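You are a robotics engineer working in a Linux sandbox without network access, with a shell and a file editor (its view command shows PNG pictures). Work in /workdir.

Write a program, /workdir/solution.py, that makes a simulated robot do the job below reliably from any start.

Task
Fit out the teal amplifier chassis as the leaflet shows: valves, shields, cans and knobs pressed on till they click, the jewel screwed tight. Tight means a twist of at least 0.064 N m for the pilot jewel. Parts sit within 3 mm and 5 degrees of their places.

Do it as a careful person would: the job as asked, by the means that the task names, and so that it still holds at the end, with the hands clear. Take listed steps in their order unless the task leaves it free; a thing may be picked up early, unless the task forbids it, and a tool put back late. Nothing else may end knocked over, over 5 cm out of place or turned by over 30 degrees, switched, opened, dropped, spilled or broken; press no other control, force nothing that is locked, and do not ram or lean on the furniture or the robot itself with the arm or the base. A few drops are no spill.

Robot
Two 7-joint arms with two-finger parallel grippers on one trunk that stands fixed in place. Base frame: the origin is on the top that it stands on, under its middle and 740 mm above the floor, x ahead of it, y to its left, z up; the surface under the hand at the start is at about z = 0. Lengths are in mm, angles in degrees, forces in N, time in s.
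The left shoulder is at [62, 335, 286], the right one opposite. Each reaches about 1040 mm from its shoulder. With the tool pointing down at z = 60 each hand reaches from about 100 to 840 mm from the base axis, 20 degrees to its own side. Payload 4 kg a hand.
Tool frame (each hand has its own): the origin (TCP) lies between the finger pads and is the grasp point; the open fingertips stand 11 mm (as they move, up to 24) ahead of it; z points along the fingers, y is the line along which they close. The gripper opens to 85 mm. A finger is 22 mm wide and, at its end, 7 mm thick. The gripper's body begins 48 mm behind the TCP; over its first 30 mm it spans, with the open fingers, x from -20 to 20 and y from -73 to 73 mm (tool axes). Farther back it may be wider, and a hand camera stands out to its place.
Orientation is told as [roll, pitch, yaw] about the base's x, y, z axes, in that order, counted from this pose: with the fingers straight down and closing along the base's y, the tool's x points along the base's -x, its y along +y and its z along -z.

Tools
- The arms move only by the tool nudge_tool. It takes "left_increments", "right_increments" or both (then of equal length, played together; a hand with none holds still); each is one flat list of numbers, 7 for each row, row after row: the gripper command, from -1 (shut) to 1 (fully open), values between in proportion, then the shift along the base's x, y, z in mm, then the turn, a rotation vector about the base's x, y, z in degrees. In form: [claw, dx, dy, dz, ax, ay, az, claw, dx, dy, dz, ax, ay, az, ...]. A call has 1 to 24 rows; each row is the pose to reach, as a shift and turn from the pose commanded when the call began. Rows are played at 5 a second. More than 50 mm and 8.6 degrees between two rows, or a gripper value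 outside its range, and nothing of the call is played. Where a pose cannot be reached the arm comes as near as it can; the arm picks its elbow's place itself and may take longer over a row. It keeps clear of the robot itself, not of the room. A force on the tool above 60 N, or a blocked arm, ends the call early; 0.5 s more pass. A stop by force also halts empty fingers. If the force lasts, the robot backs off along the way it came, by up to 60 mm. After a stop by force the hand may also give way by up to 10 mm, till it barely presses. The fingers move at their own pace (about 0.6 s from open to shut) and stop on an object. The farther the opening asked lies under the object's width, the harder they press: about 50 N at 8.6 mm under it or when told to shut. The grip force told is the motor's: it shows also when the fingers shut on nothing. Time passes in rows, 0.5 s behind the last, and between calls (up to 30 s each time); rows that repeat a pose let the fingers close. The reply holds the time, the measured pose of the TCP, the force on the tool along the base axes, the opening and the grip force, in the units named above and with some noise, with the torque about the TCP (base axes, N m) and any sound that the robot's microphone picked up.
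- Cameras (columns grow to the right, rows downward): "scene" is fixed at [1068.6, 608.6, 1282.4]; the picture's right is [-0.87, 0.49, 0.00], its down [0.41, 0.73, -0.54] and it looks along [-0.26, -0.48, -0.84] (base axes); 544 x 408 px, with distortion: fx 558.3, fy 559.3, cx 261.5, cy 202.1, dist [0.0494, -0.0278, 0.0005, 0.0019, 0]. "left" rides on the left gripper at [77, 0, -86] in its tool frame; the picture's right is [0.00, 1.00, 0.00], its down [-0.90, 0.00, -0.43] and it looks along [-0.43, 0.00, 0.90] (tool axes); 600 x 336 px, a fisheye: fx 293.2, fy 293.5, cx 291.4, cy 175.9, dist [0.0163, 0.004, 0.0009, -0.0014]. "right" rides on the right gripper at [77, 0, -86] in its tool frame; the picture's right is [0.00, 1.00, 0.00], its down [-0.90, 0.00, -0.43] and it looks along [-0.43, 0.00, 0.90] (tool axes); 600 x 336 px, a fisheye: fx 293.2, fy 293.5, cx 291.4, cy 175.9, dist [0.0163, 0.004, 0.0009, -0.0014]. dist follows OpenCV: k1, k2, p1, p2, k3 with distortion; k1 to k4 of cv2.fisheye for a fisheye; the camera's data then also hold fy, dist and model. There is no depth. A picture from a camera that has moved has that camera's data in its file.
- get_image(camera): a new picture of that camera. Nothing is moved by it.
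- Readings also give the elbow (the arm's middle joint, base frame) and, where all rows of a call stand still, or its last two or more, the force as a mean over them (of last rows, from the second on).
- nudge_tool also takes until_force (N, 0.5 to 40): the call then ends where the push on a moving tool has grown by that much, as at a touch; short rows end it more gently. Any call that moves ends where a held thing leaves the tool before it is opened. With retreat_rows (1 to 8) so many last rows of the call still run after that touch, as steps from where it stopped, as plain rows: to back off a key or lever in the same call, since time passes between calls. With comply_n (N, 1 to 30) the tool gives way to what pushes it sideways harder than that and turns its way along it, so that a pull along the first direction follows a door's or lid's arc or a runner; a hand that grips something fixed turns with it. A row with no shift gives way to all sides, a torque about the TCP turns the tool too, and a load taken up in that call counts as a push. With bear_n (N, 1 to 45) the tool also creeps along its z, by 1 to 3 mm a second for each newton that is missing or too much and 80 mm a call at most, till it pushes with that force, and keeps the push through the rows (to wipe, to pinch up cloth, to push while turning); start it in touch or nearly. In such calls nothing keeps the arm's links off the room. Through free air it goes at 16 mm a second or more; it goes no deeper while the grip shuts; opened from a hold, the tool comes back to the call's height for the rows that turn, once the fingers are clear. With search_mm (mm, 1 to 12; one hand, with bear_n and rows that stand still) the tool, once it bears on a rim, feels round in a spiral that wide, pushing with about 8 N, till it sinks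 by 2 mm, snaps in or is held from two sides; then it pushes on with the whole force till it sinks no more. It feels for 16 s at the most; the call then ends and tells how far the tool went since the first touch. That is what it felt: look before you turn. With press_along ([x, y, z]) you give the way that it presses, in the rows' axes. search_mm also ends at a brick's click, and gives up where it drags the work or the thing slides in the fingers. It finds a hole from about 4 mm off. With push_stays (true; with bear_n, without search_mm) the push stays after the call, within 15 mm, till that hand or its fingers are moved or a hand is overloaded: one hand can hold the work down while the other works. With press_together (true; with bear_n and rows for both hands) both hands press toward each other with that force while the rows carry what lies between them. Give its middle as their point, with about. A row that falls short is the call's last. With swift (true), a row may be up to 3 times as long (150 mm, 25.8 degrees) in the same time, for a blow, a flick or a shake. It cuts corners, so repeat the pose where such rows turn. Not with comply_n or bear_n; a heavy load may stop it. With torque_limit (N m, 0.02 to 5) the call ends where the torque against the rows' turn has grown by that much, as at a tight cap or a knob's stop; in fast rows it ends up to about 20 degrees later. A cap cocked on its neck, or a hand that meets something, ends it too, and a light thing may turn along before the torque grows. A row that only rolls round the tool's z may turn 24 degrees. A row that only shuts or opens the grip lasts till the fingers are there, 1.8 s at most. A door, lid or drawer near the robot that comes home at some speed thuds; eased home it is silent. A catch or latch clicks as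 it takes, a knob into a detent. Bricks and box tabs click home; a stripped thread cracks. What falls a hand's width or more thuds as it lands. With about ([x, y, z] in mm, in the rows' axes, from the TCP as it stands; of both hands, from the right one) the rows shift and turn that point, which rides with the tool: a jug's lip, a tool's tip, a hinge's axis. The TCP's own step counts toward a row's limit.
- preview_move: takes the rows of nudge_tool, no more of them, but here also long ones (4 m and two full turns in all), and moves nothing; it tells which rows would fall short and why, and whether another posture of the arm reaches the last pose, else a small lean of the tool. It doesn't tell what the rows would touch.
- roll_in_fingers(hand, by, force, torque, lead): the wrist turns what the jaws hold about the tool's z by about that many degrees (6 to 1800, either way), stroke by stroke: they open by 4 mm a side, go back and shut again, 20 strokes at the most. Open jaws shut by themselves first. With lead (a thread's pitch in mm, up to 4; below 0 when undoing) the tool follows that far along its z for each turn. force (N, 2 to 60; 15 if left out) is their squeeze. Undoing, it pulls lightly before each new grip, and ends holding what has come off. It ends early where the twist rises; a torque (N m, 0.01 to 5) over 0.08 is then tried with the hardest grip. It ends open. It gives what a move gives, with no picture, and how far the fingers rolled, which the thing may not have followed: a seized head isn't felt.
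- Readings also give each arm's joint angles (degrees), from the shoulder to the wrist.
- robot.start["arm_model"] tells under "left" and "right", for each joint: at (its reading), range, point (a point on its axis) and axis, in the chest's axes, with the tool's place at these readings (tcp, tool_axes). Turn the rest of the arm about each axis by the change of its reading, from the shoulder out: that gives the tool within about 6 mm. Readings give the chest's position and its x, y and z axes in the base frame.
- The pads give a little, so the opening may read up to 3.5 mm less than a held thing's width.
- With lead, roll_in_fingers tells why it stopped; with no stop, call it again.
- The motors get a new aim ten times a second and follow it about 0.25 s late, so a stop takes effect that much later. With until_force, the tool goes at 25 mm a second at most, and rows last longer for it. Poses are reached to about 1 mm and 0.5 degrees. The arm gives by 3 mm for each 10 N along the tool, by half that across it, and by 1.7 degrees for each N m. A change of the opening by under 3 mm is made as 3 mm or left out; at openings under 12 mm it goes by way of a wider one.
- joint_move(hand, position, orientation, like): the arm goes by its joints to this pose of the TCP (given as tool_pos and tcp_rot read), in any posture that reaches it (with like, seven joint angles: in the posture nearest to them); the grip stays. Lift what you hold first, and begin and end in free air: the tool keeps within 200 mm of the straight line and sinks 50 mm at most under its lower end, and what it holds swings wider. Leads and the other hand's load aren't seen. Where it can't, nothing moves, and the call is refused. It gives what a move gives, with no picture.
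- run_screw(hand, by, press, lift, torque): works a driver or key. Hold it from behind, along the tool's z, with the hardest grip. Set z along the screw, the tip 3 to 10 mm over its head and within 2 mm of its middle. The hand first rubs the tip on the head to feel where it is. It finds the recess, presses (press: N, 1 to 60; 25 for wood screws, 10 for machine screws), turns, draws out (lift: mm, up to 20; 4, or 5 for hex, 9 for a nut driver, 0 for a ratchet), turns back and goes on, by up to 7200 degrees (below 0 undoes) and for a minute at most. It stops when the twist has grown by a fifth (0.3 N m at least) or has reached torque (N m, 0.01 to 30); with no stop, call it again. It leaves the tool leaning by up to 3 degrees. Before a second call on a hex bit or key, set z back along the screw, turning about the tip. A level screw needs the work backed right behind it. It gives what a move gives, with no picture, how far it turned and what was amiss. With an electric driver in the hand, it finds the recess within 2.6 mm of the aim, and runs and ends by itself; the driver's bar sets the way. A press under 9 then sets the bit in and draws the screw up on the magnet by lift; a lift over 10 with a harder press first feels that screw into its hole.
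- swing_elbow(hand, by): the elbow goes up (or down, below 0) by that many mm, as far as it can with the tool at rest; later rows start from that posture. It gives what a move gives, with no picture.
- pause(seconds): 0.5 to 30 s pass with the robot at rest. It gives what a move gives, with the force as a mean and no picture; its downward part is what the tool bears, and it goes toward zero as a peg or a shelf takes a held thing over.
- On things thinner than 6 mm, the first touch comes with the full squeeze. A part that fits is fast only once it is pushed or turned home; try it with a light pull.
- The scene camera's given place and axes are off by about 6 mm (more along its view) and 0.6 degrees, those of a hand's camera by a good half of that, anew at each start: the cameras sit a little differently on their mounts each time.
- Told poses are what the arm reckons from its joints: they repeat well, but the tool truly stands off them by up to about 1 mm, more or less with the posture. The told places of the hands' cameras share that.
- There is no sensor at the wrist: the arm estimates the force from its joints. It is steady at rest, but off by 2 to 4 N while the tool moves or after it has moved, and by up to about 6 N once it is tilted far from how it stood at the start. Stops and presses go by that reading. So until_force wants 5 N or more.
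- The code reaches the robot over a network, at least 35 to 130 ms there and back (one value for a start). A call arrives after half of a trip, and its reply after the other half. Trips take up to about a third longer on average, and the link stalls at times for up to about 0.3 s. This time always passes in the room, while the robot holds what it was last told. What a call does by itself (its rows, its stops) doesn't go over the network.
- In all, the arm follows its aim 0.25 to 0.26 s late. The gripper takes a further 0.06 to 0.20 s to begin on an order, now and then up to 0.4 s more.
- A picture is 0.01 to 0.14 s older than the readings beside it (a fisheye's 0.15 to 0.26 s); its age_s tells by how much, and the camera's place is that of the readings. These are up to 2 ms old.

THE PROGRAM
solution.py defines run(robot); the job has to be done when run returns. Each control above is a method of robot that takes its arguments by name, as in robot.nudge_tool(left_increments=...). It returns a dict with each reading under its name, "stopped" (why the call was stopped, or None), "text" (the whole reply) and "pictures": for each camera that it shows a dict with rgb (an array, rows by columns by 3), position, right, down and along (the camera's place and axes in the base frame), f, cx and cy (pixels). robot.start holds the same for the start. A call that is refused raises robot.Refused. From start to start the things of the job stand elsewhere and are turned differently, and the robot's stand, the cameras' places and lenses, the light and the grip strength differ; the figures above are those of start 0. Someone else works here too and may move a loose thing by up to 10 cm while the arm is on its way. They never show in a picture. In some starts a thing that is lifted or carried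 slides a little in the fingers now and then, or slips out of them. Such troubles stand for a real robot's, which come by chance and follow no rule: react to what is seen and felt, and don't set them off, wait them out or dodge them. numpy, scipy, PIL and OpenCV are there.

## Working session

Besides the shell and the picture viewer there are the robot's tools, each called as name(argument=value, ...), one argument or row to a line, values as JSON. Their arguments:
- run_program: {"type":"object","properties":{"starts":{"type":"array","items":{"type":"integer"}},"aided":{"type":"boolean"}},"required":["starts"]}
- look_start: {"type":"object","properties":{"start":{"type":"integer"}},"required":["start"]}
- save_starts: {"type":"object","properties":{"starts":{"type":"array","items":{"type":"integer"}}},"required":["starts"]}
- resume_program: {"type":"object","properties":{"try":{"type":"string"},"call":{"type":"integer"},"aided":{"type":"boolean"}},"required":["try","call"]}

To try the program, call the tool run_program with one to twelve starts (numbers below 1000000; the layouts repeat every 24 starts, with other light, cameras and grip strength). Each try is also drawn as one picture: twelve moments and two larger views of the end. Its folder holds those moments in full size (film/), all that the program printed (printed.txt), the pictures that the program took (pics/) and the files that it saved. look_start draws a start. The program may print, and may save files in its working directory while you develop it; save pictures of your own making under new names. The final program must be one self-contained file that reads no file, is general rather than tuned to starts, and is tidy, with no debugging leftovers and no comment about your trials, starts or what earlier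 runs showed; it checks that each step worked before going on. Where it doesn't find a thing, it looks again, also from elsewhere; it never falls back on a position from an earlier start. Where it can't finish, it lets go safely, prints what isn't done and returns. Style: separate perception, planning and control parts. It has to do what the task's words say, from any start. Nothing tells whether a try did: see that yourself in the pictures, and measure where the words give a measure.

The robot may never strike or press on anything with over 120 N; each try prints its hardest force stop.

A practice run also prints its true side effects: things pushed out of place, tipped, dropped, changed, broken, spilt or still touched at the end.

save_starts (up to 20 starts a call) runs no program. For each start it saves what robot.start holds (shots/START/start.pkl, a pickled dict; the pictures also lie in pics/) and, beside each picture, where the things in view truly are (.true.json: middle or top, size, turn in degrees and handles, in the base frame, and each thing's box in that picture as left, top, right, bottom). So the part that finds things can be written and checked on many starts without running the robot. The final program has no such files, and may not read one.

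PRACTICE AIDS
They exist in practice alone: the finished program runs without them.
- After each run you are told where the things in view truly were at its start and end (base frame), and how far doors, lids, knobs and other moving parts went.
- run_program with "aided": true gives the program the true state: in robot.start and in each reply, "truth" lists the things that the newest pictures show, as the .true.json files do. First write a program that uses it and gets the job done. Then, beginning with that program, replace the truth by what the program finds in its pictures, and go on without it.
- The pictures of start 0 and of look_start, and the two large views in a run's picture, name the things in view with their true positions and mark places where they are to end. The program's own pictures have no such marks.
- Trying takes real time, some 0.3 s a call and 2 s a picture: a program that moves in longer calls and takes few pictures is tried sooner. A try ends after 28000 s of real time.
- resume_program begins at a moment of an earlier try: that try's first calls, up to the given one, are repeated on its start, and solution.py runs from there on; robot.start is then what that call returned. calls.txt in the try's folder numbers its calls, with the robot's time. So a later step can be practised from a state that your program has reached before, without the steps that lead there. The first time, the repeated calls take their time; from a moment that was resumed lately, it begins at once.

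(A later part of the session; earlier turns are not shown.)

```bash
cd /workdir && cat src/f_job.py
```

```text
# ======================================================================================
# The job
# ======================================================================================

ABOVE_EVERYTHING = Obstacles([(pose_of((0, 0, 268), np.eye(3)), (2000, 2000, 4))])
SURVEY_DISTANCE, CLOSE_DISTANCE, HAND_DISTANCE = 385.0, 195.0, 140.0
VALVE_NUDGE, VALVE_RUB, LIGHT_DAB, PLUG_DAB, GRIP_PUSH, TIP_PUSH = 4.0, 14.0, 11.0, 16.0, 44.0, 53.0
JEWEL_TORQUE, JEWEL_THREAD = 0.18, 900.0
DAB_ROUNDS, PLUG_DABS, RUBS = 2, 6, 3
MOST_FASTENINGS, MOST_SETBACKS, MOST_MOVES = 2, 10, 30


class Job:
    def __init__(self, robot):
        self.arms = {side: Arm(robot, side) for side in SHOULDERS}
        self.bench = Bench([arm.camera for arm in self.arms.values()])
        self.planner = Planner(self.bench)
        self.inspected, self.surveys, self.counted, self.lost_chassis = [], 0, 0, False
        self.setbacks, self.moves, self.fastenings = collections.Counter(), collections.Counter(), collections.Counter()

    # Getting about and looking

    def travel(self, arm, goal, obstacles):
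        for attempt in range(4):
            arm.raise_elbow()
            if arm.is_tangled or arm.sag > 60 or attempt == 2:
                arm.untangle()
            legs = plan_route(arm.side, arm.pose, goal, arm.twist, arm.spheres, obstacles)
            if legs is None or arm.is_tangled:
                raise Setback("there is no free way")
            arm.follow(legs)
            if arm.held and not arm.is_holding:
                raise Setback("the part slipped out")
            if arm.reply["stopped"] and "left the tool" not in arm.reply["stopped"]:
                self.lost_chassis = True
                raise Setback("the arm touched something on its way")
            if arm.is_at(goal) and not arm.is_tangled:
                return
        raise Setback("the arm fell short")

    def park(self, arm, obstacles):
        outward = np.sign(SHOULDERS[arm.side][1])
        goal = pose_of((480, 560 * outward, 310), turn(UP, 180) @ TOOL_DOWN)
        if not arm.is_at(goal, 30, 180):
            self.travel(arm, goal, obstacles)

    def take_turn(self, side, obstacles):
        """The arm of one side, with the other out of its way."""
        for other in self.arms.values():
            if other.side != side:
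                self.park(other, obstacles)
        return self.arms[side]

    def look(self, arm, wishes, distance, obstacles, spread=False):
        """Views for wishes of (target, direction to see it from, tool pose to stay near or None)."""
        views, used = [], []
        for target, direction, like in wishes:
            like = arm.pose if like is None else like
            plan = plan_look(arm.side, like, target, direction, distance, arm.spheres, obstacles, used if spread else ())
            if plan:
                with contextlib.suppress(Setback):
                    self.travel(arm, plan[0], obstacles)
                    views.append(arm.view(plan[2]))
                    used.append(plan[1])
        return views

    def survey(self):
        """Look over the whole bench from above, each arm taking its own side, and each time from other places."""
        obstacles = ABOVE_EVERYTHING if self.bench.chassis is None else self.bench.obstacles()
        views, straying = [], min(self.surveys, 3) / 3
        for side in SHOULDERS:
            arm, outward = self.take_turn(side, obstacles), np.sign(SHOULDERS[side][1])
            if not arm.held:
                arm.set_opening(FULL_OPENING)
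            across = np.array([60, 240, 420]) * outward
            targets = [np.array([x, y, 0]) for row, x in enumerate((770, 600, 440, 300)) for y in across[::(-1) ** (row + 1)]]
            strays = straying * self.planner.chance.uniform(-1, 1, (len(targets), 3)) * (1 - UP)
            like = pose_of(np.zeros(3), turn(UP, 180) @ TOOL_DOWN)
            wishes = [(target + 50 * stray, unit(UP + 0.4 * stray[[1, 0, 2]]), like) for target, stray in zip(targets, strays)]
            views += self.look(arm, wishes, SURVEY_DISTANCE - 70 * straying, obstacles)
        self.surveys += 1
        if not (self.bench.board is not None or self.bench.locate_furniture(views)) or not self.bench.locate_chassis(views):
            raise Setback("the chassis is not in sight")
        self.bench.check_fitted(views)
        self.bench.update(views)
        self.inspected, self.counted, self.lost_chassis = [], self.bench.part_count, False
        return views

    def circle_chassis(self, side):
        """Close views of the chassis from all round."""
        obstacles = self.bench.obstacles()
        wishes = [(apply(self.bench.chassis, [(x, 10, DECK_TOP)])[0], turn(UP, 2 * yaw) @ unit([0.5, 0, 1]),
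                   pose_of(np.zeros(3), turn(UP, yaw) @ TOOL_DOWN))
                  for x, yaw in zip((-80, 60, -30, 90, -80, 30), range(55, 306, 50))]
        return self.look(self.take_turn(side, obstacles), wishes, CLOSE_DISTANCE, obstacles)

    def get_to_know_bench(self):
        """Survey the bench, learn from the chassis how the cameras sit on the hands, and read the survey anew with that."""
        views = self.survey()
        close_views = self.circle_chassis("right") + self.circle_chassis("left")
        for view in close_views:
            self.bench.track_chassis(view, (14, 7, 3, 1.5))
        self.bench.locate_furniture(views)
        self.bench.loose = []
        self.bench.update(views + close_views)
        self.counted = self.bench.part_count

    def inspect(self, side, part):
        """Look closely at a part from three sides, two of them toward its ends."""
        obstacles = self.bench.obstacles()
        arm = self.take_turn(side, obstacles)
        level = frame_along(part.axis)[:, 1]
        lengthwise = np.cross(level, UP)
        slant = 1.1 if part.kind is SHIELD and part.tilt > 45 else 0.55
        directions = [unit(UP + slant * lengthwise), unit(UP + 0.3 * level), unit(UP - slant * lengthwise)]
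        views = self.look(arm, [(part.centre, direction, None) for direction in directions], CLOSE_DISTANCE, obstacles, True)
        self.inspected += [body for body in self.bench.update(views) if np.linalg.norm(body.centre - part.centre) < 50]
        if part in self.bench.loose:
            self.bench.loose.remove(part)
        if not self.inspected:
            raise Setback("the part is not where it was")

    def look_for(self, kind):
        """Survey the bench, and inspect each part of a kind that shows."""
        self.survey()
        for part in [part for part in self.bench.loose if part.kind is kind]:
            with contextlib.suppress(Setback):
                self.inspect("left" if part.centre[1] > 0 else "right", part)

    # Handling parts

    def check_held(self, arm, distance):
        """Look whether the part still sits in the fingers as it did. Returns the view."""
        view, part = arm.view(distance, with_held=True), arm.held.moved(arm.pose)
        if not arm.is_holding:
            raise Setback("the part slipped out")
        if drop := find_slide(part, view):
            arm.held = Body(part.kind, part.centre - UP * drop, part.axis).moved(np.linalg.inv(arm.pose))
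            raise Setback("the part has slid in the fingers")
        return view

    def let_go(self, arm):
        """Open the fingers and lift them. Returns the part as it was held last."""
        part = arm.held.moved(arm.pose)
        arm.set_opening(widest_opening(part, arm.pose, self.bench.obstacles(), WIDE_MARGIN - 4))
        arm.held = None
        arm.rise(HOVER)
        return part

    def lift(self, arm, height):
        """Lift a part that is on the chassis. One that is caught there is let go."""
        arm.relax()
        level = arm.pose[2, 3] + height
        free = arm.lift_to(level) or arm.pops and arm.lift_to(level)
        if not arm.is_holding:
            raise Setback("the part slipped out")
        if not free:
            self.bench.loose.append(self.let_go(arm))
            raise Setback("the part is caught")
        if arm.pops:
            raise Setback("a part was heard to come off")

    def pick(self, move):
        part, arm = move.part, self.take_turn(move.side, self.bench.obstacles())
        grasp = sidestepped(part, move.grasp, self.bench.obstacles(part))
        arm.set_opening(widest_opening(part, grasp, self.bench.obstacles(part), WIDE_MARGIN + 6))
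        self.travel(arm, shifted(grasp, UP * HOVER), self.bench.obstacles())
        arm.tare()
        seen, explained = fit_body(part, [arm.view(HAND_DISTANCE + HOVER)], (0.5, 0.5, 0.1, 0.3, 0.6))
        self.planner.balked.append(part.centre)
        if explained < 12 or np.linalg.norm(seen.centre - part.centre) > 3.5:
            raise Setback("the part is not where it was")
        if arm.feel_to(grasp) > 3:
            raise Setback("something is in the fingers' way")
        arm.set_opening(0)
        arm.held = centred_in_hand(part, arm.pose)
        if not arm.is_holding:
            raise Setback("the fingers missed the part")
        self.planner.balked.pop()
        self.bench.loose.remove(part)
        self.fastenings.clear()
        if self.bench.is_over_deck(part.centre):
            self.lift(arm, max(HOVER, hover_for(part.kind)))
        else:
            arm.rise(max(HOVER, hover_for(part.kind)))
        return arm

    def hold_over(self, arm, goal, hover):
        """The tool pose that has the held part at a height over a goal, in the goal's attitude."""
        holds = Holds(goal, np.linalg.inv(arm.held.frame)[None], self.bench.obstacles(), hover, (arm.side,), -1.0)
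        if holds.merit[arm.side][0] == -np.inf:
            raise Setback("the part cannot be set down there from this grip")
        return shifted(holds.poses[arm.side][0], UP * hover)

    def bring_over(self, arm, goal, hover):
        """Bring the held part to some height over a goal. Returns the view from there."""
        self.travel(arm, self.hold_over(arm, goal, hover), self.bench.obstacles())
        return self.check_held(arm, HAND_DISTANCE)

    def set_down(self, arm, goal):
        self.bring_over(arm, goal, 25)
        target = tool_for(arm.held, goal, arm.pose)
        arm.follow([glide(arm.pose, shifted(target, UP * 10))])
        arm.feel_to(shifted(target, UP * -26), 1.5)
        self.bench.loose.append(Body(goal.kind, self.let_go(arm).centre, goal.axis, 1.0))

    # Fitting parts

    def refit_chassis(self, view):
        self.lost_chassis = not self.bench.refit_chassis(view)
        if self.lost_chassis:
            raise Setback("the chassis is not where it was")

    def height_over(self, arm, place):
        """How high the held part's foot is over its seat."""
        return arm.foot[2] - self.bench.seat(place).at(0)[2]

    def line_up(self, arm, place):
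        """Bring the held part over its place, looking from high above and from close by. Returns the seated tool pose."""
        hover = hover_for(place.kind)
        high = shifted(self.hold_over(arm, self.bench.seat(place), hover), UP * (100 - hover))
        self.travel(arm, within_reach(arm.side, high, 715), self.bench.obstacles())
        self.refit_chassis(self.check_held(arm, HAND_DISTANCE + 30))
        self.bench.track_chassis(self.bring_over(arm, self.bench.seat(place), hover))
        return tool_for(arm.held, self.bench.seat(place), arm.pose)

    def dab(self, arm, search, seated):
        """Set the held part on its mount at the search's next spot. Whether it has gone in; if not, it is lifted again."""
        place, aim, floor = search.place, self.bench.seat(search.place).centre[:2], seated[2, 3] - 5
        spot = search.next_spot(aim, seated[:2, 1])
        touch = VALVE_RUB if place.kind is SHIELD else Arm.TOUCH
        if arm.feel_to(shifted(seated, (*(spot - aim), search.clearance)), force=touch, keep_aim=True) > 5:
            raise Setback("something is in the part's way")
        if place.kind is SHIELD and np.hypot(*arm.load[:2]) > VALVE_NUDGE:
            search.nudges.append((spot, unit(arm.load[:2])))
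            return False
        arm.push(PLUG_DAB if place.kind.plug else LIGHT_DAB, floor)
        height = self.height_over(arm, place)
        if place.kind.plug and search.is_low(height):
            arm.push(PLUG_DAB + 12, floor)
        elif not (place.kind.plug or search.is_in(height) or "snap" in arm.sounds):
            search.dabs.append((spot, spot, height))
            arm.feel_round(2.5 if place.kind is SHIELD else 4, LIGHT_DAB - 1)
            height = self.height_over(arm, place)
        search.dabs.append((spot, arm.foot[:2], height))
        arm.relax()
        if "snap" in arm.sounds:
            return True
        if height < -4.5:
            raise Setback("the part has come adrift")
        if not search.is_in(height):
            self.lift(arm, search.clearance - height)
        return search.is_in(height)

    def lift_clear(self, arm, place):
        if arm.is_holding and (lacking := hover_for(place.kind) - self.height_over(arm, place)) > 2:
            self.lift(arm, lacking)

    def find_mouth(self, arm, place):
        """Dab the held part on its mount till it sinks in, with a new look after some dabs. Returns the seated tool pose."""
        search = MouthSearch(place)
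        for _ in range(DAB_ROUNDS):
            seated = self.line_up(arm, place)
            arm.tare()
            if any(self.dab(arm, search, seated) for _ in range(PLUG_DABS if place.kind.plug else RUBS)):
                return seated
            self.lift_clear(arm, place)
            self.bench.tracker.loosen(1.5)
        raise Setback("the part did not find the mouth of its mount")

    def insert(self, arm, place):
        """Put the held part into its mount's mouth and press it by the grip. Unless it clicks, it is left standing loose."""
        try:
            seated = self.find_mouth(arm, place)
            if place.kind is not JEWEL:
                arm.push(GRIP_PUSH, seated[2, 3] - 6)
            arm.relax()
            off = arm.foot - self.bench.seat(place).at(0)
            if "snap" not in arm.sounds and max(np.hypot(*off[:2]), off[2]) > 7:
                raise Setback("the part is not in the mouth of its mount")
        except Setback:
            self.lift_clear(arm, place)
            raise
        self.let_go(arm)
        if "snap" in arm.sounds and off[2] < 3.5 and place.kind is not JEWEL:
            self.bench.fitted.append(place)
        else:
            self.bench.loose.append(self.bench.seat(place))

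    def come_over(self, side, pose, opening):
        """Bring an empty hand over a tool pose on the chassis and look. Returns the arm and that pose, corrected."""
        arm, chassis = self.take_turn(side, self.bench.obstacles()), self.bench.chassis
        self.travel(arm, shifted(pose, UP * 22), self.bench.obstacles())
        self.refit_chassis(arm.view(CLOSE_DISTANCE - 30))
        pose = self.bench.chassis @ np.linalg.inv(chassis) @ pose
        arm.follow([glide(arm.pose, shifted(pose, UP * 22))])
        arm.set_opening(opening)
        arm.tare()
        return arm, pose

    def press_top(self, seat, obstacles):
        """Press a part that stands at a seat with the fingertips, till it clicks or is felt to be home already."""
        plan = plan_press(seat, obstacles)
        if plan is None:
            raise Setback("the part's top is out of reach")
        arm, touch = self.come_over(*plan)
        arm.feel_to(shifted(touch, UP * -10), 2)
        arm.push(TIP_PUSH, touch[2, 3] - 9)
        height = arm.pose[2, 3] - touch[2, 3]
        arm.rise(HOVER)
        if not (height < 3 if "snap" in arm.sounds else -7 < height < 1.5):
            raise Setback("the part did not click")

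    def screw_on(self, seat, obstacles):
        """Turn the jewel on, stroke by stroke, till it is found tight twice running, or more often if that is early."""
        plan = plan_strokes(seat, obstacles)
        if plan is None:
            raise Setback("there is no room to turn the jewel")
        side, start, stroke = plan
        arm, start = self.come_over(side, start, JEWEL.width + 10)
        if arm.feel_to(start) > 3:
            raise Setback("something is in the fingers' way")
        turned, tight_strokes = 0, 0
        while tight_strokes < (2 if turned > JEWEL_THREAD else 4):
            if turned > 2500:
                raise Setback("the jewel does not come tight")
            arm.follow([glide(arm.pose, start)])
            angle, tight = arm.roll(stroke, JEWEL_TORQUE)
            if arm.opening < JEWEL.width + 5:
                raise Setback("the jewel is not between the fingers")
            turned, tight_strokes = turned + max(angle, 5), (tight_strokes + 1) * tight
        arm.rise(HOVER)

    def fasten(self, place, part):
        """Make fast a part that stands loose in its place."""
        self.fastenings[place] += 1
        (self.screw_on if place.kind is JEWEL else self.press_top)(self.bench.seat(place), self.bench.obstacles(part))
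        self.bench.loose.remove(part)
        self.bench.fitted.append(place)

    # Setbacks

    def put_down(self, arm):
        """Let go of the held part on whatever is right below it."""
        arm.feel_to(shifted(arm.pose, -UP * arm.pose[2, 3]))
        self.bench.loose.append(self.let_go(arm))

    def put_away(self, arm):
        """Set the held part down at the first place on the board that its grip allows."""
        for stop in self.planner.stops_for(arm.held.moved(arm.pose)):
            try:
                return self.set_down(arm, stop)
            except Setback:
                if self.lost_chassis or not arm.is_holding:
                    raise
        return self.put_down(arm)

    def clear_hand(self, arm):
        """Open and lift an empty hand that is down at the work or has lost its part."""
        if not arm.is_holding and (arm.held or arm.pose[2, 3] < 200):
            arm.set_opening(max(arm.reading("width") + 6, 30))
            arm.held = None
            arm.rise(2 * HOVER)

    def recover(self):
        """After a setback: lift the hands clear, and look for the chassis if it may have moved."""
        self.inspected = []
        for arm in self.arms.values():
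            self.clear_hand(arm)
            if self.lost_chassis and arm.is_holding:
                arm.rise(100)
        if self.lost_chassis:
            self.survey()

    # The leaflet's steps

    def next_place(self):
        """A place of the first step that is not done: one that is begun, else one with few setbacks, far ones first."""
        for arm in self.arms.values():
            while arm.pops:
                self.bench.loosen_near(*arm.pops.pop())
        for step in LEAFLET_STEPS:
            if places := [place for place in step if place not in self.bench.fitted]:
                return min(places, key=lambda place: (self.bench.part_in(place) is None, self.setbacks[place] // 2,
                                                      -round(self.bench.seat(place).centre[0] / 30)))
        return None

    def advance(self, place):
        """Do the next thing toward filling a place: make its part fast, or look for a part, inspect it or move it."""
        for arm in self.arms.values():
            if arm.held:
                return self.put_away(arm)
        if (part := self.bench.part_in(place)) and self.fastenings[place] < MOST_FASTENINGS:
            return self.fasten(place, part)
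        if self.bench.part_count < min(self.counted, PART_COUNT):
            self.survey()
        move = self.planner.next_move(place, 0.4 * self.setbacks[place], self.inspected)
        if move is None:
            self.look_for(place.kind)
            raise Setback("no part is at hand")
        if move.part not in self.inspected:
            return self.inspect(move.side, move.part)
        self.inspected = []
        arm = self.pick(move)
        return self.insert(arm, place) if move.final else self.set_down(arm, move.goal)

    def work(self):
        for _ in range(3):
            with contextlib.suppress(Setback):
                if self.bench.chassis is None:
                    self.get_to_know_bench()
        while self.bench.chassis is not None and (place := self.next_place()):
            self.moves[place] += 1
            if self.setbacks[place] >= MOST_SETBACKS or self.moves[place] > MOST_MOVES:
                break
            try:
                self.advance(place)
                if not self.next_place():
                    self.bench.check_fitted(self.circle_chassis("left" if self.bench.chassis[1, 3] > 0 else "right"))
            except Setback as setback:
                print(f"{place.kind.name}: {setback}")
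                self.setbacks[place] += 1
                with contextlib.suppress(Setback):
                    self.recover()

    def stand_back(self):
        for arm in self.arms.values():
            with contextlib.suppress(Setback):
                if arm.is_holding:
                    self.put_away(arm)
            with contextlib.suppress(Setback):
                if arm.is_holding:
                    self.put_down(arm)
                self.clear_hand(arm)
                self.park(arm, ABOVE_EVERYTHING if self.bench.chassis is None else self.bench.obstacles())


def run(robot):
    job = Job(robot)
    try:
        job.work()
    finally:
        job.stand_back()
    missing = [place.kind.name for step in LEAFLET_STEPS for place in step if place not in job.bench.fitted]
    print("Not fitted: " + ", ".join(missing) if missing else "All parts are fitted.")
```

```bash
cd /workdir && cat src/e_control.py src/d3_planner.py
```

```text
# ======================================================================================
# Control
# ======================================================================================

class Setback(Exception):
    """A step that did not go as planned."""


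class Arm:
    """One arm with its gripper and its camera.

    `held` is the part in its fingers, in the tool's frame. `aim` is the commanded pose while the tool
    presses on something; otherwise moves are reckoned from the measured pose. `pops` tells where
    the hand was when a part was heard to come off its mount.
    """

    TOUCH, CATCH = 8.0, 12.0
    GIVE = 0.3
    SAFE_HEIGHT = 380.0

    def __init__(self, robot, side):
        self.robot, self.side, self.reply = robot, side, robot.start
        self.model, self.camera = robot.start["arm_model"][side], Camera()
        self.opening, self.held, self.aim = FULL_OPENING, None, None
        self.unloaded, self.sounds, self.pops = np.zeros(3), "", []

    def reading(self, name):
        return self.reply[f"{self.side}_{name}"]

    @property
    def pose(self):
        rotation = Rotation.from_euler("xyz", self.reading("tcp_rot"), degrees=True).as_matrix() @ TOOL_DOWN
        return pose_of(self.reading("tool_pos"), rotation)

    @property
    def commanded(self):
        return self.pose if self.aim is None else self.aim

    @property
    def load(self):
        return self.reading("force") - self.unloaded

    @property
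    def twist(self):
        """The last joint's angle, counted about the tool's z."""
        return np.sign(np.dot(self.model["axis"][6], self.model["tool_axes"][2])) * self.reading("joint angles")[6]

    @property
    def sag(self):
        """How far the elbow is below its top, where routes are planned to have it."""
        return Posture(self.side, self.pose).elbow[2] - self.reading("elbow")[2]

    @property
    def is_tangled(self):
        """Whether the shoulder or the wrist is turned inside out."""
        joints = self.reading("joint angles")
        return joints[1] < 0 or joints[5] < 0

    @property
    def spheres(self):
        return hand_spheres(max(self.reading("width"), self.opening), self.held)

    @property
    def foot(self):
        return self.held.moved(self.pose).at(0)

    @property
    def is_holding(self):
        """Whether the fingers are as far apart as the held part needs."""
        if self.held is None:
            return False
        slack = self.reading("width") - self.held.span([0, 1, 0])
        return self.held.kind.width - 2 * self.held.kind.radius - 6 < slack < 3

    def is_at(self, goal, distance=2.0, angle=1.5):
        offset = np.linalg.inv(goal) @ self.pose
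        return np.linalg.norm(offset[:3, 3]) < distance and np.linalg.norm(turn_vector(offset[:3, :3])) < angle

    def order(self, control, **arguments):
        before = self.pose
        try:
            self.reply = getattr(self.robot, control)(**arguments)
        except self.robot.Refused as refusal:
            raise Setback(f"the robot refused: {refusal}") from None
        heard = "".join(line for line in self.reply["text"].splitlines() if line.startswith("heard"))
        self.sounds, self.aim = self.sounds + heard, None
        if "pop" in heard:
            self.pops.append((np.array([before, self.pose]), self.spheres))

    def view(self, distance, with_held=False):
        picture = self.robot.get_image(camera=self.side)["pictures"][self.side]
        return View(picture, self.camera, self.reading("width"), distance, None if with_held else self.held)

    def play(self, poses, keep_aim=False, **options):
        """Play poses as rows. False if the robot stopped before their end."""
        for first in range(0, len(poses), 24):
            chunk, here = np.asarray(poses[first:first + 24]), self.commanded
            rows = np.column_stack([np.full(len(chunk), 2 * self.opening / FULL_OPENING - 1), chunk[:, :3, 3] - here[:3, 3],
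                                    turn_vector(chunk[:, :3, :3] @ here[:3, :3].T)])
            self.order("nudge_tool", **{f"{self.side}_increments": rows.ravel().tolist()}, **options)
            if self.reply["stopped"]:
                return False
            self.aim = chunk[-1] if keep_aim else None
        return True

    def follow(self, legs):
        """Go along the legs of a route, with a short rest at each corner: briskly, but slower when coming down low."""
        poses, was_tangled = [self.pose], self.is_tangled
        for leg in legs:
            sinking = (np.diff(leg[:, 2, 3], prepend=leg[0, 2, 3]) < -5) & (leg[:, 2, 3] < 210)
            for pose in (*leg[sinking | (np.arange(len(leg))[::-1] % 3 == 0)], leg[-1]):
                poses += list(glide(poses[-1], pose, 42, 8))
        done = 1
        while done < len(poses):
            stage = self.before_elbow_sinks(poses[done:done + 24])
            if not self.play(stage) or not self.is_at(stage[-1], 4, 1.3) or self.is_tangled and not was_tangled:
                return
            self.raise_elbow()
            done += len(stage)

    def before_elbow_sinks(self, poses):
        """The poses up to where the elbow would have drifted too low, as the joints take the shortest way."""
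        joints, limit = np.array(self.reading("joint angles")), max(self.sag, 0) + 40
        for count, goal in enumerate(poses):
            for _ in range(2):
                pose, axes, points = self.links_at(joints)
                jacobian = np.vstack([np.radians(np.cross(axes, pose[:3, 3] - points).T), axes.T])
                error = np.append(goal[:3, 3] - pose[:3, 3], turn_vector(goal[:3, :3] @ pose[:3, :3].T))
                joints = joints + np.linalg.pinv(jacobian) @ error
            if count > 2 and Posture(self.side, goal).elbow[2] - points[3, 2] > limit:
                return poses[:count]
        return poses

    def raise_elbow(self):
        if self.sag > 15 and not self.is_tangled:
            with contextlib.suppress(Setback):
                self.order("swing_elbow", hand=self.side, by=float(self.sag))

    def links_at(self, joints):
        """For some joint angles: the tool's pose, the joints' axes and a point on each."""
        points, axes = np.array(self.model["point"]), np.array(self.model["axis"])
        rotations = turn(axes, joints - self.model["at"])
        chest = pose_of(self.reply["chest position"], np.transpose(self.reply["chest axes"]))
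        steps = pose_of(points - dot(rotations, points[:, None]), rotations)
        links = np.array(list(itertools.accumulate(steps, np.matmul, initial=chest))[1:])
        return (links[-1] @ pose_of(self.model["tcp"], np.transpose(self.model["tool_axes"])),
                dot(links[:, :3, :3], axes[:, None]), apply(links, points[:, None])[:, 0])

    def move_joints(self, pose, joints):
        orientation = Rotation.from_matrix(pose[:3, :3] @ TOOL_DOWN).as_euler("xyz", degrees=True)
        with contextlib.suppress(Setback):
            self.order("joint_move", hand=self.side, position=pose[:3, 3].tolist(), orientation=orientation.tolist(),
                       like=np.asarray(joints).tolist())

    def untangle(self):
        """Raise the arm, and there turn it, by short moves of its joints, into the posture that routes are planned for."""
        self.rise(max(self.SAFE_HEIGHT - self.pose[2, 3], 0))
        present = np.array(self.reading("joint angles"))
        raised = np.array([0, 18, 0, 80, 0, 35, 0])
        for start, goal in itertools.pairwise((present, raised + present * (raised == 0), raised)):
            for joints in np.linspace(start, goal, int(abs(goal - start).max() / 30) + 2)[1:]:
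                self.move_joints(self.links_at(joints)[0], joints)

    def relax(self):
        """Take any push off the tool."""
        if not self.is_at(self.commanded, 1.2, 180):
            self.play([*glide(self.commanded, self.pose, 20), self.pose], keep_aim=True)

    def rise(self, height):
        self.relax()
        self.follow([within_reach(self.side, glide(self.pose, shifted(self.pose, UP * height), 6))])

    def lift_to(self, level):
        """Lift the relaxed tool straight up to a level, gently at first. False if what it holds is caught."""
        root = np.sqrt(max(level - self.commanded[2, 3], 1))
        rises = np.linspace(0, root, 1 + int(2.5 * root))[1:] ** 2
        poses = within_reach(self.side, shifted(self.commanded, UP * rises[:, None]))
        return self.play(poses, keep_aim=True, until_force=min(self.CATCH + max(self.load[2], 0), 40))

    def feel_to(self, goal, step=4.0, force=TOUCH, **options):
        """Go straight to a pose but stop at a touch. Returns how far short of it the tool is."""
        self.play(glide(self.commanded, goal, step), until_force=force, **options)
        return np.linalg.norm(self.pose[:3, 3] - goal[:3, 3])

    def set_opening(self, opening):
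        self.relax()
        self.opening = float(min(opening, FULL_OPENING))
        self.play([self.commanded] * 2)

    def tare(self):
        """Take the present force as that of the free tool, and forget what was heard."""
        self.unloaded, self.sounds = np.array(self.reading("force")), ""

    def push(self, force, floor):
        """Push down, giving way to the sides, till something snaps in, the force is reached or the TCP is down at a height."""
        for _ in range(25):
            load = self.load
            if "snap" in self.sounds or load[2] > force - 2 or self.pose[2, 3] < floor:
                break
            sideways = unit(load * (1 - UP)) * max(np.hypot(*load[:2]) - 2.5, 0)
            step = self.GIVE * (0.8 * sideways - np.clip(force - load[2] + 2, 7, 14) * UP)
            if not self.play([shifted(self.commanded, step * share) for share in (0.5, 1, 1)], keep_aim=True):
                break

    def feel_round(self, radius, force):
        """Rub the held part on what it touches, in a spiral, till it sinks in. The tool ends relaxed, even if it doesn't."""
        self.play([self.commanded] * 5, bear_n=force, search_mm=radius, press_along=[0, 0, -1])
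        if "now the measured one" not in str(self.reply["stopped"]):
            self.move_joints(self.pose, self.reading("joint angles"))

    def roll(self, angle, torque):
        """Screw what stands between the fingers. Returns the angle turned and whether the twist has risen to the torque."""
        self.order("roll_in_fingers", hand=self.side, by=float(angle), force=15, torque=torque, lead=1)
        self.opening, why = self.reading("width"), self.reply["stopped"]
        if why and "torque asked" not in why:
            raise Setback(f"the screwing stopped: {why}")
        return self.reply["fingers rolled"], bool(why)


@dataclass
class Move:
    """One arm takes a part by a grasp and carries it to a goal: its seat on the chassis, or a stop on the board."""
    merit: float
    side: str
    part: Body
    grasp: np.ndarray
    goal: Body
    final: bool


def hover_for(kind):
    """How high over its seat a part is clear of what it goes on."""
    return 66.0 if kind is SHIELD else 22.0


class Planner:
    """Chooses the next move. A part that cannot go straight to its seat is first stood up, or laid down another way.

    `balked` holds the points where a grasp has failed.
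    """

    GOOD_MERIT = 9.0
    COST_OF_STOP = 3.0

    def __init__(self, bench):
        self.bench, self.balked = bench, []
        self.chance = np.random.default_rng(0)

    def free_spots(self, part, near, room, count):
        """Well spaced points on the board with some room round them: the roomy ones and those near a point first."""
        grid = apply(self.bench.board, [(x, y, BOARD_TOP) for x in range(-135, 136, 15) for y in range(-345, 346, 15)])
        free = self.bench.obstacles(part, floor=False).distances(grid + 6 * UP, 0, room + 35)
        cost = np.where(free > room, np.linalg.norm(grid - near, axis=1) / 8 - free, np.inf)
        spots = []
        while len(spots) < count and np.isfinite(cost.min()):
            spots.append(grid[np.argmin(cost)])
            cost[np.linalg.norm(grid - spots[-1], axis=1) < 60] = np.inf
        return spots

    def upright_stops(self, part, near):
        return [standing(part.kind, spot) for spot in self.free_spots(part, near, part.kind.radius + 12, 8)]

    def lying_stops(self, part, near):
        """Places to lay a part, with its foot toward each of some headings."""
        spots = self.free_spots(part, near, part.kind.length / 2 + 10, 5)
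        return [lying(part.kind, spot, heading) for spot in spots for heading in (180, 120, 240, 90, 270, 60, 300, 0)]

    def unturned_stops(self, part, near):
        """Places to set a part down in the attitude that it has."""
        lift = abs(part.axis[2]) * part.kind.length / 2 + np.hypot(*part.axis[:2]) * part.kind.radius
        spots = self.free_spots(part, near, part.kind.length / 2 + 10, 5)
        return [Body(part.kind, spot + UP * lift, part.axis) for spot in spots]

    def stops_for(self, part):
        """Places to put a held part out of the way: upright, lying, or else as it hangs."""
        middle = self.bench.board[:3, 3] + (part.centre - self.bench.board[:3, 3]) * [0, 1, 0]
        return self.upright_stops(part, middle) + self.lying_stops(part, middle) + self.unturned_stops(part, middle)

    def move_for(self, part, place, doubt, gap):
        """The first move of the best chain that brings a part to a place, or None. Doubt varies the choice of grip."""
        obstacles, seat = self.bench.obstacles(part), self.bench.seat(place)
        grips, firmness = grips_of(part.kind)
        firmness = firmness + doubt * self.chance.standard_normal(len(grips))
        here = Holds(part, grips, obstacles, least_gap=gap)
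        if max(merit.max() for merit in here.merit.values()) == -np.inf:
            return None

        def chain(start, target, outlook, cost):
            """A chain is as good as its worst move, less a cost for each stop, and for seating a part that rests askew."""
            merit, side, grip = start.link(target, firmness)
            charge = cost or (0 if start.body.rests_flat else 2 * self.COST_OF_STOP)
            return Move(min(merit, outlook) + merit / 50 - charge, side, part, start.poses[side][grip], target.body, cost == 0)

        targets = [(Holds(seat, grips, obstacles, hover_for(place.kind) + 10), np.inf, 0)]
        best, near = chain(here, *targets[0]), (part.centre + seat.centre) / 2
        for tier, stops in enumerate((self.upright_stops, self.lying_stops, self.unturned_stops), 1):
            if best.merit > self.GOOD_MERIT - (tier - 1) ** 2 * 2 * self.COST_OF_STOP:
                break
            onward = list(targets)
            for stop in stops(part, near):
                there = Holds(stop, grips, obstacles)
                outlook = max(chain(there, *target).merit for target in onward)
                if outlook > -np.inf:
                    targets.append((there, outlook, self.COST_OF_STOP + (tier - 1)))
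                    best = max(best, chain(here, *targets[-1]), key=lambda move: move.merit)
                    if best.merit > self.GOOD_MERIT - tier * self.COST_OF_STOP + 1:
                        break
        return best if best.merit > -np.inf else None

    def move_aside(self, part, grips, firmness, gap):
        """The best move that takes a part, with one of some grips, to a roomy place on the board, or None."""
        obstacles = self.bench.obstacles(part)
        here = Holds(part, grips, obstacles, least_gap=gap)
        links = [(*here.link(Holds(stop, grips, obstacles), firmness), stop) for stop in self.stops_for(part)]
        merit, side, grip, stop = max(links, key=lambda link: link[0], default=(-np.inf, None, None, None))
        return Move(merit / 10, side, part, here.poses[side][grip], stop, False) if merit > -np.inf else None

    def move_of(self, part, place, doubt, gap):
        """A move of a part toward the place, or else aside. One that is hemmed in is taken by its ends."""
        failures = sum(np.linalg.norm(point - part.centre) < 15 for point in self.balked)
        ways = [lambda: part.kind is place.kind and self.move_for(part, place, doubt, gap),
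                lambda: self.move_aside(part, *grips_of(part.kind), gap)]
        if part.kind.length + WIDE_MARGIN < FULL_OPENING:
            ways.insert(0 if failures % 3 == 2 else 2, lambda: self.move_aside(part, *end_grips_of(part.kind), gap))
        return next(filter(None, (way() for way in ways)), None)

    def next_move(self, place, doubt, favoured):
        """The next move toward filling a place, or None. Parts astray on the deck come first, parts in the way last.

        When in doubt and out of other moves, the fingers may graze what lies round the part.
        """
        parts = [body for body in self.bench.loose if body.kind in PART_KINDS]
        wanted = [part for part in parts if part.kind is place.kind]
        astray = [part for part in parts if self.bench.is_over_deck(part.centre)]
        in_the_way = [part for part in parts if part not in wanted
                      and any(np.linalg.norm(part.centre - other.centre) < 40 + (part.kind.length + other.kind.length) / 2
                              for other in wanted)]
        for group, gap in [(astray, LEAST_GAP), (wanted, LEAST_GAP), (in_the_way, LEAST_GAP), (wanted * (doubt > 0), TIGHT_GAP)]:
            if moves := [move for part in group if (move := self.move_of(part, place, doubt, gap))]:
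                return max(moves, key=lambda move: move.merit + 3 * (move.part in favoured))
        return None
```

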